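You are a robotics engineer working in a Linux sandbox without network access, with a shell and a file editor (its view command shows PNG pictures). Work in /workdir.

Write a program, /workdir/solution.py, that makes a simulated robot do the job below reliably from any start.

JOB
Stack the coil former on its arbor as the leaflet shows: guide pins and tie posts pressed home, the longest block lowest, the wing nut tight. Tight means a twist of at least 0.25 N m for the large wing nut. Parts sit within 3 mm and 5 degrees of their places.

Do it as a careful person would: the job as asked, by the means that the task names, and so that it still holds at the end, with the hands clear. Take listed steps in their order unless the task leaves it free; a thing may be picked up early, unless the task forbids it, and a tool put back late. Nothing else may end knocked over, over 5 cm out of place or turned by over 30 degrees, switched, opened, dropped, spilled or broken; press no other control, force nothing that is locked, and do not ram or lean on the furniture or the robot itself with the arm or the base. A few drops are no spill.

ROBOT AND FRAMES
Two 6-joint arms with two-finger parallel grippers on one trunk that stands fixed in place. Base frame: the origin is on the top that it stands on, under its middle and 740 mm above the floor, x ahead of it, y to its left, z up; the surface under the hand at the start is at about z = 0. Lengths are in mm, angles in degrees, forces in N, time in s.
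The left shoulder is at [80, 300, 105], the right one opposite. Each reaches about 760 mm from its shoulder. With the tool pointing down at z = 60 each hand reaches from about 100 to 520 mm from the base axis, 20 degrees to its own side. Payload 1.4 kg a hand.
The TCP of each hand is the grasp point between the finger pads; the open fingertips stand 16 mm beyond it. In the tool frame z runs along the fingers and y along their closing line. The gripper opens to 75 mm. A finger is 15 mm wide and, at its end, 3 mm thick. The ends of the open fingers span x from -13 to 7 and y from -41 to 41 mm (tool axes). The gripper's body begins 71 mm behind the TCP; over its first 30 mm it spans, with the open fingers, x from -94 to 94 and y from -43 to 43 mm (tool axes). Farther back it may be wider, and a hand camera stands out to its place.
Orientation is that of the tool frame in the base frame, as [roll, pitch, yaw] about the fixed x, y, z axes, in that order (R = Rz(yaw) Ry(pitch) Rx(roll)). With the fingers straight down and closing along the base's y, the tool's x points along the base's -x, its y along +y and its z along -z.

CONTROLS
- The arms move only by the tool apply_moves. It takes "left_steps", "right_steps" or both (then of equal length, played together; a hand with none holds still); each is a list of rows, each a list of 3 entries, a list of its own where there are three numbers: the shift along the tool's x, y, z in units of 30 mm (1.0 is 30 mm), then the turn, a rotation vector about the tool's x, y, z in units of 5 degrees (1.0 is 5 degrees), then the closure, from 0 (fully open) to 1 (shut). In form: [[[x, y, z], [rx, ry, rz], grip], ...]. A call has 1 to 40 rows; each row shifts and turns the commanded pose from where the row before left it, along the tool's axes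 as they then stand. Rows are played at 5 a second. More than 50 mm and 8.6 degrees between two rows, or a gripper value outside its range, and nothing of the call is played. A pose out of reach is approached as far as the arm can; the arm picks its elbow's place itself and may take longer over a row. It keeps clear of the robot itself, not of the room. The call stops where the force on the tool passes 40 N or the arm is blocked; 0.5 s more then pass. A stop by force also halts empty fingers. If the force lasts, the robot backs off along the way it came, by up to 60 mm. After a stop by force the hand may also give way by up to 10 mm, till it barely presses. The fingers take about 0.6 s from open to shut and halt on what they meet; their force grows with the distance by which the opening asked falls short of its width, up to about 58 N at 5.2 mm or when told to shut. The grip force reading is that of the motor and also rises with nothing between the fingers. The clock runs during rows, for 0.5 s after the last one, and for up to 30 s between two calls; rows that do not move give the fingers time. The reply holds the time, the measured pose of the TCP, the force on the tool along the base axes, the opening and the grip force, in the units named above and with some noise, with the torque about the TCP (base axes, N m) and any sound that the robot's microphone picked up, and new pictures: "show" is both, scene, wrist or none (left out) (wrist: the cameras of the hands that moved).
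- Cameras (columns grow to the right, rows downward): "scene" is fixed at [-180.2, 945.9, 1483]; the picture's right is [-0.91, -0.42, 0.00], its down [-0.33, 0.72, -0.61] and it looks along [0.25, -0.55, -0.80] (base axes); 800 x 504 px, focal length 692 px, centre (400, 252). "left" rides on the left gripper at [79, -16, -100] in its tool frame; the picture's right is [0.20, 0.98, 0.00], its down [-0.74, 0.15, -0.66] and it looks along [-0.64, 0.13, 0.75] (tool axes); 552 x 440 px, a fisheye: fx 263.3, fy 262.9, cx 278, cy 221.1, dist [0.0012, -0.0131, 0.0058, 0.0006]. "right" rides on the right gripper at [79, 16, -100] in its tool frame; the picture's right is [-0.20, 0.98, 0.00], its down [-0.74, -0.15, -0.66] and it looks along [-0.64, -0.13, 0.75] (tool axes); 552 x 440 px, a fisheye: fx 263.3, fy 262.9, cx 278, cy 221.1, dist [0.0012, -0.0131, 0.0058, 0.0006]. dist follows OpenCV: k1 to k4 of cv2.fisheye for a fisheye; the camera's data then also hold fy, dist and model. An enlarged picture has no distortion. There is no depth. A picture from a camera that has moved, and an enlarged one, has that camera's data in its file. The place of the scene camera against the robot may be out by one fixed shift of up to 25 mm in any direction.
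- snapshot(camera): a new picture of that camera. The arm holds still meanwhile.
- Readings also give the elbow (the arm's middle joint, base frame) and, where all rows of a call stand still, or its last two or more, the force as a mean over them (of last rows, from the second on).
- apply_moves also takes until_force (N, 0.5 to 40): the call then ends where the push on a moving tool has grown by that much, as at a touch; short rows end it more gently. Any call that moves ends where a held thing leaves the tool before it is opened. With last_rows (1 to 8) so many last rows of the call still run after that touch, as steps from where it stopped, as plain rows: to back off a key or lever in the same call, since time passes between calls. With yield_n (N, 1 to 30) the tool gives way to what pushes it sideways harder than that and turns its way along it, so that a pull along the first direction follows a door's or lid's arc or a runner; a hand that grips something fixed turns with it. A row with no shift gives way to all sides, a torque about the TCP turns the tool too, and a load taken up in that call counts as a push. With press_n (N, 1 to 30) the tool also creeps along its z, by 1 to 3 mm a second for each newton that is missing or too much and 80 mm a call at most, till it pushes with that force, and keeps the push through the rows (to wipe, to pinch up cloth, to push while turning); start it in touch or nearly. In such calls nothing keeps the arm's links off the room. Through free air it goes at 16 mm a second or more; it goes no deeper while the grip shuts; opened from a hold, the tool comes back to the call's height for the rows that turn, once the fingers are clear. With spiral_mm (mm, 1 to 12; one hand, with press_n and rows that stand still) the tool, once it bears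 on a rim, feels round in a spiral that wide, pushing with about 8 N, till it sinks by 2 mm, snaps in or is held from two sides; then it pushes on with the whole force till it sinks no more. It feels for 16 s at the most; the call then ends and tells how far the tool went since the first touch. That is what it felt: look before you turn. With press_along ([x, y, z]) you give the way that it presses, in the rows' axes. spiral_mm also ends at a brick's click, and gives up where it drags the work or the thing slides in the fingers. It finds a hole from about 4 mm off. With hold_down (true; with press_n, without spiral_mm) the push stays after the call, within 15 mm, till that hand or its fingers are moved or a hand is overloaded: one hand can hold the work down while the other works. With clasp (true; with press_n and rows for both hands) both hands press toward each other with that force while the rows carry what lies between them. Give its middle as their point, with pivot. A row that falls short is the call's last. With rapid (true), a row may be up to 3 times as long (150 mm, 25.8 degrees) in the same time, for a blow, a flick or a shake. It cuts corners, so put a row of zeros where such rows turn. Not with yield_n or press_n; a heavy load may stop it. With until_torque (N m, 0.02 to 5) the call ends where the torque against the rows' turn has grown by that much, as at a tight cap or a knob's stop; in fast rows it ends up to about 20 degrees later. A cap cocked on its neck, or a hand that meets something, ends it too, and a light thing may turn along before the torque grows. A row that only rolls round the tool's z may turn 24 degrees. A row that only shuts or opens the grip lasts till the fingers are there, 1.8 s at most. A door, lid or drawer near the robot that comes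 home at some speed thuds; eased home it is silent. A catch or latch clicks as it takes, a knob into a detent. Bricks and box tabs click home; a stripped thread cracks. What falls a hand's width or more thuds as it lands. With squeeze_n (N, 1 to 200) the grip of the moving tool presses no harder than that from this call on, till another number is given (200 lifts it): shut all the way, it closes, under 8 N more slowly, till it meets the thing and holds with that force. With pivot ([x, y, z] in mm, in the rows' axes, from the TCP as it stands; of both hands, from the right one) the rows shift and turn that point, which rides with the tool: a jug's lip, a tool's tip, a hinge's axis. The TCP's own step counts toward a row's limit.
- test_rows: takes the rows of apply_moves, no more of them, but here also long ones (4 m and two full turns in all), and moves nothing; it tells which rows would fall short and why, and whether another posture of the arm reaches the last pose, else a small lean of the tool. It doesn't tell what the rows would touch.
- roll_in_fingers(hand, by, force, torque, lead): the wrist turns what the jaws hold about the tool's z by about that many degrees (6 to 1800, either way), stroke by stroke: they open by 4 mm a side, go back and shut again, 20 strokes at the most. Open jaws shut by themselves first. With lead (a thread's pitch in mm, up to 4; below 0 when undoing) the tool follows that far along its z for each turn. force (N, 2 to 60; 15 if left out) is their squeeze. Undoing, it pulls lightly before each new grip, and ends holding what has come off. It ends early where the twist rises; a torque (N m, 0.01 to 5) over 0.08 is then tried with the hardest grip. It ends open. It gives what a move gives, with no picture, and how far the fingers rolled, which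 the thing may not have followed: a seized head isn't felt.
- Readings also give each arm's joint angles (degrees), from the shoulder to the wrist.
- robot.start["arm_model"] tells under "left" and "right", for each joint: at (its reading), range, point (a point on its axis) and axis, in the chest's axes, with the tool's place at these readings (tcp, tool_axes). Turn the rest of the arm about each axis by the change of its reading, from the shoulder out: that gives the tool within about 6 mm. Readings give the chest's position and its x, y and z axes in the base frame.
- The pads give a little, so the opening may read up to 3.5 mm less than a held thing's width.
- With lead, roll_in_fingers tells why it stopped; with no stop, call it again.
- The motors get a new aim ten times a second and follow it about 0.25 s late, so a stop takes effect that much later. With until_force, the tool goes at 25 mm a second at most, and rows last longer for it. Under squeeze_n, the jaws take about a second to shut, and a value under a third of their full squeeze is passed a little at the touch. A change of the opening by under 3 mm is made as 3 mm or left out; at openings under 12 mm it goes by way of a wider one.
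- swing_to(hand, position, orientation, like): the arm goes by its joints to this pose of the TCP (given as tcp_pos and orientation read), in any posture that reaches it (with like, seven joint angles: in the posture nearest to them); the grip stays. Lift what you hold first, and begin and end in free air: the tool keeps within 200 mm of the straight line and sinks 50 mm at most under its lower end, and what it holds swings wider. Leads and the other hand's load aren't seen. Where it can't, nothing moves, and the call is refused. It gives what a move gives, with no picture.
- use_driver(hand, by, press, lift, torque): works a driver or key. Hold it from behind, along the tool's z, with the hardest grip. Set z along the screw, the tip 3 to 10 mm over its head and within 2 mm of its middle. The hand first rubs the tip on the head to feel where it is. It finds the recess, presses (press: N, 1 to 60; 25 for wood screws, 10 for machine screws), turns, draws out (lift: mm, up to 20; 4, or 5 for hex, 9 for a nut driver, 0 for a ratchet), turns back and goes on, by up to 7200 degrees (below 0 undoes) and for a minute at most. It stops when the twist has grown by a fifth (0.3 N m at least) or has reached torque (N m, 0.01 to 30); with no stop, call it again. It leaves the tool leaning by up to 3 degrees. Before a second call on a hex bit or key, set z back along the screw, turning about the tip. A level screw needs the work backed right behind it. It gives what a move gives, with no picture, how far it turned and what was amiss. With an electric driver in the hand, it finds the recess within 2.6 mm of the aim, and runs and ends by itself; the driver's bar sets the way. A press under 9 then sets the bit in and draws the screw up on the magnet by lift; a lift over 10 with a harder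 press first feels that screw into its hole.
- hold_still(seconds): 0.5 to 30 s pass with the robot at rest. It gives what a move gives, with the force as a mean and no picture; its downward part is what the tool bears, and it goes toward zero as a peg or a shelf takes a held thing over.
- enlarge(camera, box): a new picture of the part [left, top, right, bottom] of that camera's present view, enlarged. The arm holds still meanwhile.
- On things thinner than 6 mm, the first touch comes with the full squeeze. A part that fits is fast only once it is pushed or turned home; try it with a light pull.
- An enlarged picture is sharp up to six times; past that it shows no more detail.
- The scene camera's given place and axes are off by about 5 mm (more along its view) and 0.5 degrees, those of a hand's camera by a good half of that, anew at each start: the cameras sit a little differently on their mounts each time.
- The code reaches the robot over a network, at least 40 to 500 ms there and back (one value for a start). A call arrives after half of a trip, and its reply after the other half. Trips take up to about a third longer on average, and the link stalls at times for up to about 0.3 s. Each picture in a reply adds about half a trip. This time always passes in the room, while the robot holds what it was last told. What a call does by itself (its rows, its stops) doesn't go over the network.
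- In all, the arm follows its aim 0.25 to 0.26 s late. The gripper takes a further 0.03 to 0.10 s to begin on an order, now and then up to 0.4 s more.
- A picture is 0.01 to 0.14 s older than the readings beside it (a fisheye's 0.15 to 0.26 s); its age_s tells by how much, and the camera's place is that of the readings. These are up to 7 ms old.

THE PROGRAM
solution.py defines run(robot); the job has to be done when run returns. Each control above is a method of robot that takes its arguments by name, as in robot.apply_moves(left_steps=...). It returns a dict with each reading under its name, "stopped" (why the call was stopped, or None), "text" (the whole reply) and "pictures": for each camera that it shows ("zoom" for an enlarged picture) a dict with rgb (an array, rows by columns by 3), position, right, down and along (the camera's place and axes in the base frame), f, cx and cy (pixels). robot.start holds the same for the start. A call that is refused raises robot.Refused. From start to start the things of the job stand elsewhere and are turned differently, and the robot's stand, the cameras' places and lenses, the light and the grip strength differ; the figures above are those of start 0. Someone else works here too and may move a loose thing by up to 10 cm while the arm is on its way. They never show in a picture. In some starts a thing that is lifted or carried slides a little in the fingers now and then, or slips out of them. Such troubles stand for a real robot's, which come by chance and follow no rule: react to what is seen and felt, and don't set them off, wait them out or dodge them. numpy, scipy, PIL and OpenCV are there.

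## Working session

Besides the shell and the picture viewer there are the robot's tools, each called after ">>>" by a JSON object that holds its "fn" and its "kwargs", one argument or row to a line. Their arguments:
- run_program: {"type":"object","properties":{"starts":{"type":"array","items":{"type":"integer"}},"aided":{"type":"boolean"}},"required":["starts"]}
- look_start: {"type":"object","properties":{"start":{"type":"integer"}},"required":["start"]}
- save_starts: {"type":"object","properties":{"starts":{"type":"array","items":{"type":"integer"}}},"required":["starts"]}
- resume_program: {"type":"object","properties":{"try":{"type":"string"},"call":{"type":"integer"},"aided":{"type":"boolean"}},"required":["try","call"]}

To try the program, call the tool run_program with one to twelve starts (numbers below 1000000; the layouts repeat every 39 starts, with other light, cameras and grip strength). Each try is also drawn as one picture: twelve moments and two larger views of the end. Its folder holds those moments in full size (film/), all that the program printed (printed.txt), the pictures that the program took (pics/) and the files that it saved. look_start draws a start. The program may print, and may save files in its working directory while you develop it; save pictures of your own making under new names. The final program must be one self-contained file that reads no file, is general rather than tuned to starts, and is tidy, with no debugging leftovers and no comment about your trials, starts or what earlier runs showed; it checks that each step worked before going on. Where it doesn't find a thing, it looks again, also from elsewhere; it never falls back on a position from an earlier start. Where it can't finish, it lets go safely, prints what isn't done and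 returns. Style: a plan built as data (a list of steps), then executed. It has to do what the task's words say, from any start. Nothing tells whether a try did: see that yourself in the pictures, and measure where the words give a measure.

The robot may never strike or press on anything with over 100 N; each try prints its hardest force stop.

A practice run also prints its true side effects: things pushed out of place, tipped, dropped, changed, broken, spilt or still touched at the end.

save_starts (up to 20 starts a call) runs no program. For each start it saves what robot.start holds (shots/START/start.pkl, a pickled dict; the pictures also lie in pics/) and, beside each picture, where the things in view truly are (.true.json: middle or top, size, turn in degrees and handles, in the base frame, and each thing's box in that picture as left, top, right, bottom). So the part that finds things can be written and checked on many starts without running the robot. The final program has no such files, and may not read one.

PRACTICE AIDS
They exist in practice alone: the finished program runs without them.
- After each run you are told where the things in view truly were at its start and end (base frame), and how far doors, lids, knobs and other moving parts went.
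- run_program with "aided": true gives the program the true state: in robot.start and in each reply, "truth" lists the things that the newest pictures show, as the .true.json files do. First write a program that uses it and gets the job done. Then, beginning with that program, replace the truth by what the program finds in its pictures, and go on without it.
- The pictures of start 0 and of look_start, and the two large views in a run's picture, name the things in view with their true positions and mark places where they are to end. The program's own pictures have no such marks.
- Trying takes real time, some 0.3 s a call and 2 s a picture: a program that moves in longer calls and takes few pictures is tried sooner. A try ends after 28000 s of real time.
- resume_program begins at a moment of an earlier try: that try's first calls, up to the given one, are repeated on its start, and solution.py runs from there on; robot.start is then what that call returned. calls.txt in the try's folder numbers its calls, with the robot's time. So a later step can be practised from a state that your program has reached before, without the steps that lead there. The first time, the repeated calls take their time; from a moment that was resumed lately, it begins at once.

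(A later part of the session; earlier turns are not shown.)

View /workdir/tmp/s.png

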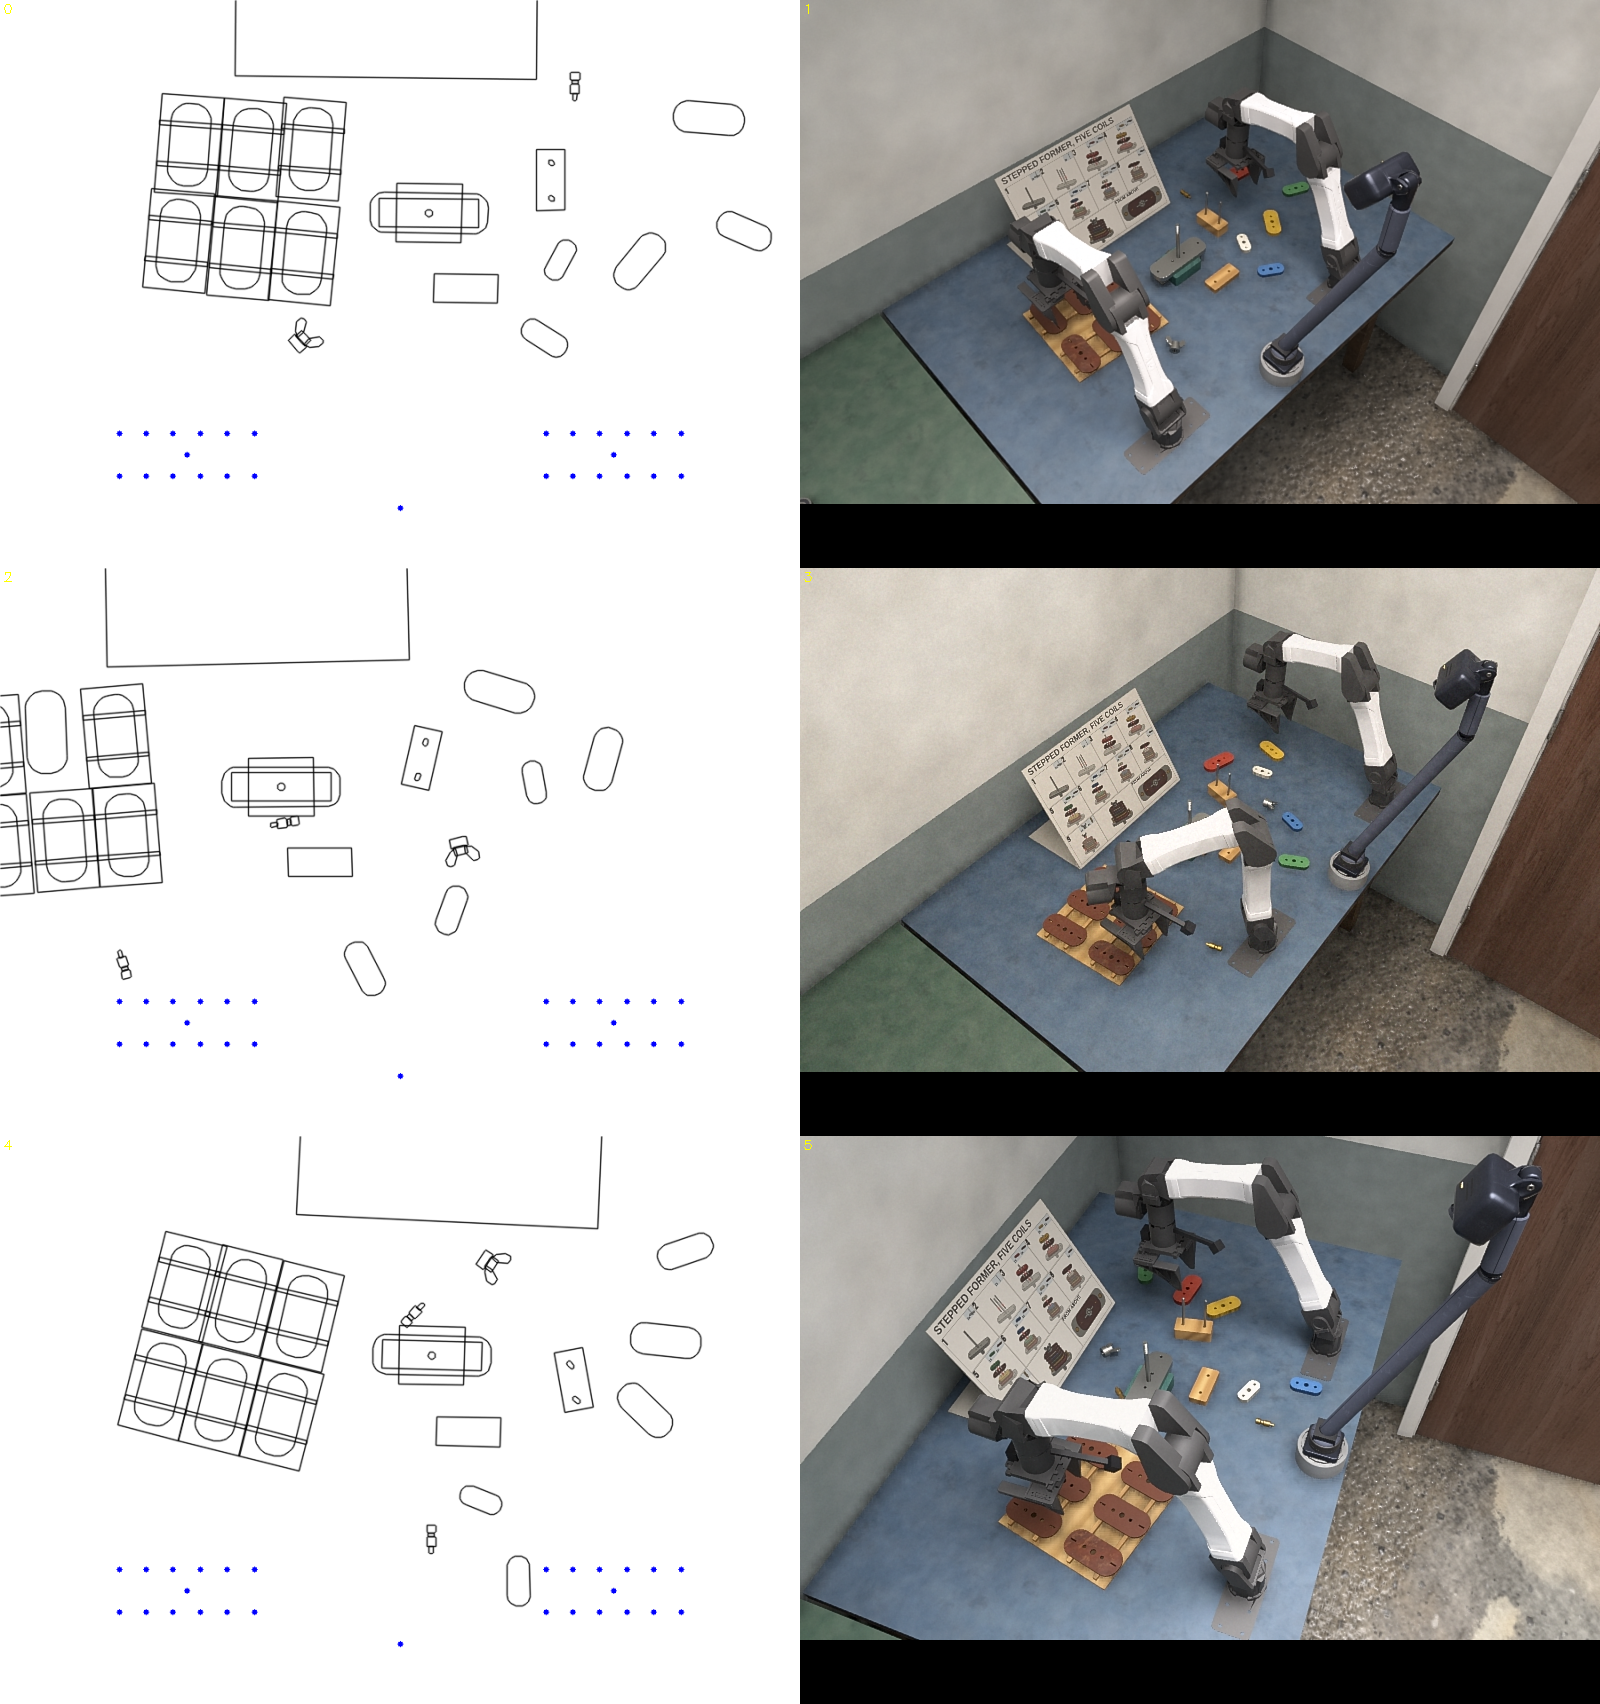

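```bash
cd /workdir && ls && wc -l src/*.py && cat dev/build.sh
```

```text
__pycache__
dev
pics
runs
shots
solution.py
src
src_021
src_023
src_024
src_027
start0
tmp
   103 src/10_geometry.py
   117 src/20_shapes.py
   127 src/30_kinematics.py
   190 src/40_hand.py
   259 src/50_vision.py
   130 src/55_things.py
   145 src/60_space.py
   105 src/65_search.py
   254 src/70_world.py
   135 src/75_grasps.py
   251 src/80_handling.py
   277 src/85_steps.py
    58 src/90_plan.py
  2151 total
#!/bin/bash
# build.sh [extra dev files...]  -> solution.py with the harness ; build.sh final -> clean
cd /workdir
if [ "$1" = final ]; then cat src/[0-9]*.py > solution.py; else cat src/[0-9]*.py "$@" dev/harness.py > solution.py; fi
python3 -m py_compile solution.py && wc -l solution.py
```

```bash
cd /workdir && cat src/10_geometry.py src/20_shapes.py src/30_kinematics.py
```

```text
"""Stack the coil former on its arbor as the leaflet shows.

The hand cameras find every part by colour and fit its known shape to the edges in the picture.  Sightings of
the arbor correct the arms' readings as the work goes on.  Grips and paths are searched in a model of the table,
and each step of PLAN is checked by sight before the next begins.

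Lengths are in mm, angles in degrees, forces in N.  A pose is a 4 x 4 matrix; most helpers take stacks of them.
"""
import contextlib
import functools
import itertools
import math
import re
from dataclasses import dataclass, field, replace

import cv2
import numpy as np
from scipy.sparse.csgraph import dijkstra
from scipy.spatial import ConvexHull
from scipy.spatial.distance import cdist
from scipy.spatial.transform import Rotation

# ---------------------------------------------------------------------------------------------------- geometry

RAD = math.pi / 180
X, Y, Z = 0, 1, 2
inverse = np.linalg.inv


class Setback(Exception):
    """An attempt did not work; the message tells why."""


def norm(vectors):
    return np.linalg.norm(vectors, axis=-1)


def unit(vectors):
    return vectors / (norm(vectors)[..., None] + 1e-12)


def grid(*values):
    """All combinations of the values, as one flat array for each of them."""
    return [axis.ravel() for axis in np.meshgrid(*values, indexing="ij")]


def shift(x=0.0, y=0.0, z=0.0):
    offset = np.stack(np.broadcast_arrays(x, y, z), -1)
    pose = np.zeros(offset.shape[:-1] + (4, 4)) + np.eye(4)
    pose[..., :3, 3] = offset
    return pose


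def turn(axis, degrees):
    angle = np.asarray(degrees, float) * RAD
    pose = np.zeros(angle.shape + (4, 4)) + np.eye(4)
    i, j = (axis + 1) % 3, (axis + 2) % 3
    pose[..., i, i] = pose[..., j, j] = np.cos(angle)
    pose[..., j, i], pose[..., i, j] = np.sin(angle), -np.sin(angle)
    return pose


def twist(motion):
    """The pose for a shift and a rotation vector, six numbers in all."""
    motion = np.asarray(motion, float)
    pose = shift(*np.moveaxis(motion[..., :3], -1, 0))
    rotation = Rotation.from_rotvec(motion[..., 3:].reshape(-1, 3), degrees=True)
    pose[..., :3, :3] = rotation.as_matrix().reshape(pose.shape[:-2] + (3, 3))
    return pose


def untwist(pose):
    vector = Rotation.from_matrix(pose[..., :3, :3].reshape(-1, 3, 3)).as_rotvec(degrees=True)
    return np.concatenate([where(pose), vector.reshape(pose.shape[:-2] + (3,))], -1)


def where(pose):
    return pose[..., :3, 3]


def carry(pose, points):
    return np.asarray(points, float) @ pose[:3, :3].T + pose[:3, 3]


def yaw_of(pose, axis=X):
    return np.degrees(np.arctan2(pose[..., 1, axis], pose[..., 0, axis]))


def about(frame, angles, rise=0.0):
    """Motions round and along the z axis of a frame."""
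    return frame @ shift(z=rise) @ turn(Z, angles) @ inverse(frame)


def between(start, end, fractions):
    """Poses on the straight way from one pose to another."""
    return start @ twist(np.outer(fractions, untwist(inverse(start) @ end)))


def tool_pose(heading, lean, roll=0.0):
    """Fingers down, camera looking along the heading; a lean swings the fingers ahead and lowers the camera."""
    return turn(Z, heading) @ turn(Y, 180 - np.asarray(lean, float)) @ turn(X, roll)


# ------------------------------------------------------------------------------------------------------ shapes

def box(xs, ys, zs):
    return np.column_stack(grid(xs, ys, zs)).astype(float)


def slab(length, width, radius, low, high):
    """The corners of a plate with rounded ends."""
    angles = np.linspace(0, 90, 9) * RAD
    quarter = np.column_stack([length / 2 - radius * (1 - np.cos(angles)), width / 2 - radius * (1 - np.sin(angles))])
    return np.array([[sx * x, sy * y, z] for x, y in quarter for sx in (1, -1) for sy in (1, -1) for z in (low, high)])


def lathe(*profile):
    """The corners of a turned piece, from (radius, height) pairs."""
    angles = np.arange(0, 360, 15) * RAD
    return np.array([[r * math.cos(a), r * math.sin(a), z] for r, z in profile for a in angles])


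class Shape:
    """A body of convex pieces, with samples of its edges (to see it) and of its surface (to avoid it).

    An edge sample holds a point, the edge's direction and the normals of the two faces that meet there.
    Holes are given as (x, z, diameter) of their rims, which lie in the top or the bottom of the first piece.
    """

    def __init__(self, pieces, holes=(), step=3.0, spacing=5.0):
        self.hulls = [ConvexHull(corners) for corners in pieces]
        planes = [np.unique(hull.equations.round(4), axis=0) for hull in self.hulls]
        self.planes = np.vstack(planes)
        self.firsts = np.cumsum([0] + [len(p) for p in planes[:-1]])
        self.corners = np.vstack([hull.points[hull.vertices] for hull in self.hulls])
        self.middle = (self.corners.min(0) + self.corners.max(0)) / 2
        self.radius = norm(self.corners - self.middle).max()
        self.holes, self.step, self.spacing = holes, step, spacing

    def edges(self):
        samples = []
        for hull in self.hulls:
            normals = hull.equations[:, :3]
            for i, k in np.ndindex(hull.neighbors.shape):
                j = hull.neighbors[i, k]
                if i < j and normals[i] @ normals[j] < 0.9999:
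                    a, b = hull.points[np.delete(hull.simplices[i], k)]
                    count = math.ceil(norm(b - a) / self.step)
                    samples += [[a + (b - a) * (n + 0.5) / count, unit(b - a), normals[i], normals[j]]
                                for n in range(count)]
        points, _, first, second = np.swapaxes(samples, 0, 1)
        seam = (self.distance(points + first) < 0.42) | (self.distance(points + second) < 0.42)
        samples = list(np.array(samples)[~seam])
        for x, z, diameter in self.holes:
            face = [0, 0, 1 if z >= self.hulls[0].max_bound[Z] else -1]
            for rim in turn(Z, np.arange(0, 360, 22.5)):
                samples.append([rim[:3, X] * diameter / 2 + [x, 0, z], rim[:3, Y], face, face])
        return np.array(samples, float)

    def cloud(self):
        points = [self.corners, self.edges[:, 0]]
        random = np.random.default_rng(0)
        for hull in self.hulls:
            for a, b, c in hull.points[hull.simplices]:
                count = int(4 * norm(np.cross(b - a, c - a)) / self.spacing ** 2)
                points.append(random.dirichlet((1, 1, 1), count) @ [a, b, c])
        points = np.vstack(points)
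        return points[np.unique(np.floor(points / self.spacing), axis=0, return_index=True)[1]]

    def distance(self, points):
        """How far each point lies outside the body, at least."""
        heights = self.planes[:, :3] @ points.T + self.planes[:, 3:]
        return np.maximum.reduceat(heights, self.firsts).min(0)

    def hides(self, eye, points, grow=0.0):
        """Which points lie behind the body, grown by so much, as seen from the eye."""
        at_eye = (self.planes[:, :3] @ eye + self.planes[:, 3] - grow)[:, None]
        at_point = self.planes[:, :3] @ points.T + self.planes[:, 3:] - grow
        crossing = at_eye / (at_eye - at_point + 1e-9)
        enter = np.where(at_eye > 0, np.where(at_point > 0, 2, crossing), 0)
        leave = np.where((at_eye <= 0) & (at_point > 0), crossing, 1)
        return (np.maximum.reduceat(enter, self.firsts) < np.minimum.reduceat(leave, self.firsts)).any(0)

    def outline(self, eye):
        """The edge samples that face the eye: silhouettes, creases and rims of holes."""
        points, _, first, second = self.edges.swapaxes(0, 1)
        sight = unit(eye - points)
        facing = np.stack([(first * sight).sum(1), (second * sight).sum(1)])
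        bend = (first * second).sum(1)
        silhouette = (facing[0] > 0) != (facing[1] > 0)
        crease = (facing.min(0) > 0) & (bend < 0.85)
        rim = (facing[0] > 0.3) & (bend > 0.99999)
        edges = self.edges[silhouette | crease | rim]
        return edges[~self.hides(eye, edges[:, 0], -0.3)]


OPEN = 75.0
FINGER = [[(7, 16, 2.7), (-4, 16, 2.7), (-16.2, 2.2, 4), (-26.4, -13, 6), (8.6, -13, 6.7)],
          [(-26.4, -13, 6), (8.6, -13, 6.7), (-49, -45, 15), (9.2, -45, 19.3)],
          [(-49, -45, 15), (9.2, -45, 19.3), (9.5, -58, 25), (9.5, -71, 25), (-93, -71, 18), (-93, -56, 18)]]


def fingers(opening, count):
    """The outermost pieces of both fingers; FINGER gives each as (x, z, thickness) along its rim."""
    return [np.array([[x, side * (opening / 2 + out), z] for x, z, thick in rim for out in (0, thick)])
            for rim in FINGER[:count] for side in (1, -1)]


@functools.lru_cache(maxsize=None)
def gripper(opening, side=0):
    """The gripper in the tool frame; for the left (1) or right (-1) hand with its camera."""
    pieces = fingers(opening, 3) + [box((-95, 11), (-44, 44), (-94, -71)), box((-73, -11), (-31, 31), (-170, -94))]
    if side:
        pieces += [box((72, 104), (-16 * side - 15, -16 * side + 15), (-119, -86)),
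                   np.vstack([box((-11, -10), (-12, 12), (-134, -112)), box((80, 81), (-24, 24), (-124, -106))])]
    return Shape(pieces, step=8, spacing=10)


# -------------------------------------------------------------------------------------------------- kinematics

SHOULDER, UPPER_ARM, FOREARM, ELBOW_STEP, WRIST, HAND, TCP_STEP = 20.0, 264.0, 245.0, 60.0, 74.0, 165.7, 44.0
LOWEST = np.array([-148, -88, 22, -88, 12, -118.0])
HIGHEST = np.array([173, 118, 170, 88, 168, 118.0])
STIFFNESS = np.array([80, 80, 80, 10, 10, 10.0])                # N m per radian
FRICTION = np.array([0.5, 0.31, 0.83, 0.79, 0.8, 0.65])         # by so much a moving joint trails its aim
BACKLASH = np.array([0.17, 0.04, 0.03, 0.04, 0.10, 0.07])       # by so much more than its reading tells


def arm_base(side):
    return np.array([60.0, 300.0 * side, 105.0])


def links(joints, side):
    """The frames after each of the six joints, and the tool's."""
    q = np.moveaxis(np.asarray(joints, float), -1, 0)
    steps = [shift(*arm_base(side)) @ turn(Z, -side * q[0]),
             shift(SHOULDER) @ turn(Y, q[1]),
             shift(z=UPPER_ARM) @ turn(Y, q[2]),
             shift(-ELBOW_STEP, 0, FOREARM) @ turn(Y, q[3]),
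             shift(z=WRIST) @ turn(X, side * (90 - q[4])),
             shift(z=HAND) @ turn(Z, -side * q[5]),
             shift(TCP_STEP)]
    return np.stack(list(itertools.accumulate(steps, np.matmul)), -3)


def forward(joints, side):
    return links(joints, side)[..., -1, :, :]


def joint_axes(frames, side):
    axes = [(Z, -side), (Y, 1), (Y, 1), (Y, 1), (X, -side), (Z, -side)]
    return np.stack([sign * frames[..., n, :3, axis] for n, (axis, sign) in enumerate(axes)], -2)


def trailing(joints, side):
    """How far each aim lies past its joint after a move up, and after a move down; the shoulder's load adds to it."""
    shoulder, elbow, wrist = where(links(joints, side)[[1, 2, 4]])
    reach = norm((elbow + wrist - 2 * shoulder)[:2]) / 1000
    return np.outer([1, -1], FRICTION + [0, 2 * reach, 0, 0, 0, 0]) + [0, 0.04 - 0.6 * reach, -0.12, 0, 0, 0]


def deflection(joints, side, force, point):
    """How far the aims must lie past the joints for this force at a point."""
    frames = links(joints, side)
    moments = np.cross(point - where(frames[:6]), force) / 1000
    return (moments * joint_axes(frames, side)).sum(1) / STIFFNESS / RAD


def backward(pose, side):
    """The joint angles for tool poses; not a number where they lie too far."""
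    along = pose[..., :3, Z]
    x, y, z = np.moveaxis(where(pose) - HAND * along - TCP_STEP * pose[..., :3, X] - arm_base(side), -1, 0)
    swing = np.arctan2(y, x)
    ahead = along[..., X] * np.cos(swing) + along[..., Y] * np.sin(swing)
    aside = np.arcsin(np.clip(along[..., Y] * np.cos(swing) - along[..., X] * np.sin(swing), -1, 1))
    pitch = np.arctan2(ahead, along[..., Z]) % (2 * math.pi)
    out, up = np.hypot(x, y) - SHOULDER - WRIST * np.sin(pitch), z - WRIST * np.cos(pitch)
    lower = math.hypot(FOREARM, ELBOW_STEP)
    cosine = (out ** 2 + up ** 2 - UPPER_ARM ** 2 - lower ** 2) / (2 * UPPER_ARM * lower)
    bend = np.arccos(np.where(abs(cosine) <= 1, cosine, np.nan))
    shoulder = np.arctan2(out, up) - np.arctan2(lower * np.sin(bend), UPPER_ARM + lower * cosine)
    elbow = bend + math.atan2(ELBOW_STEP, FOREARM)
    wrist = (pitch - shoulder - elbow + math.pi) % (2 * math.pi) - math.pi
    rest = inverse(turn(Z, swing / RAD) @ turn(Y, pitch / RAD) @ turn(X, -aside / RAD)) @ pose
    return np.stack([-side * swing, shoulder, elbow, wrist, math.pi / 2 + side * aside,
                     -side * yaw_of(rest) * RAD], -1) / RAD


def leeway(joints):
    """How many degrees the joint that is nearest to its limit has left."""
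    return np.nan_to_num(np.minimum(joints - LOWEST, HIGHEST - joints).min(-1), nan=-99)


def arm_balls(joints, side):
    """Centres of balls of ARM_RADIUS that cover the arm from the shoulder to the wrist; eight for the upper arm."""
    frames = links(joints, side)
    shoulder, elbow, wrist, hand = (where(frames[..., n, :, :]) for n in (1, 2, 3, 4))
    bones = [shoulder, shoulder, elbow, where(frames[..., 2, :, :] @ shift(-ELBOW_STEP, 0, 50)), wrist, hand]
    return np.stack([a + (b - a) * (n + 1) / count for a, b, count in zip(bones, bones[1:], (1, 7, 2, 5, 2))
                     for n in range(count)], -2)


ARM_RADIUS = 48.0


class ArmModel:
    """Where the tool and its camera truly are at given readings.

    The errors are the joints' zero points, the shift of the arm's base, the camera's place on its mount and the
    joints' sag under the hand's weight.
    """

    SPREAD = np.array([2.5] * 6 + [9.0] * 3 + [2.0, 2.0, 3.5] + [0.3] * 3 + [0.12] * 4)

    def __init__(self, side, mount):
        self.side, self.mount = side, mount
        self.errors = np.zeros(len(self.SPREAD))
        self.offset = np.zeros(3)                       # a shift that they don't explain, seen in the present posture

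    def true_joints(self, joints, errors):
        frames = links(joints, self.side)
        levers = where(frames[..., 5:6, :, :] @ shift(z=-100)) - where(frames[..., :6, :, :])
        loads = (np.cross(levers, [0, 0, -0.01]) * joint_axes(frames, self.side)).sum(-1)
        sag = np.insert(errors[..., 15:] * [0.3, 0.3, 2, 2], [0, 4], 0, axis=-1)
        return joints + errors[..., :6] + sag * loads

    def tool(self, joints, errors=None):
        errors = self.errors if errors is None else errors
        pose = forward(self.true_joints(joints, errors), self.side)
        pose[..., :3, 3] += errors[..., 6:9] + self.offset
        return pose

    def lens(self, errors=None):
        """The camera in the tool frame."""
        return self.mount @ twist((self.errors if errors is None else errors)[..., 9:15])

    def camera(self, joints, errors=None):
        return self.tool(joints, errors) @ self.lens(errors)

    def joints(self, pose):
        wanted = backward(shift(*-self.errors[6:9] - self.offset) @ pose, self.side)
        guess = wanted - self.errors[:6]
        return guess + wanted - self.true_joints(guess, self.errors)
```

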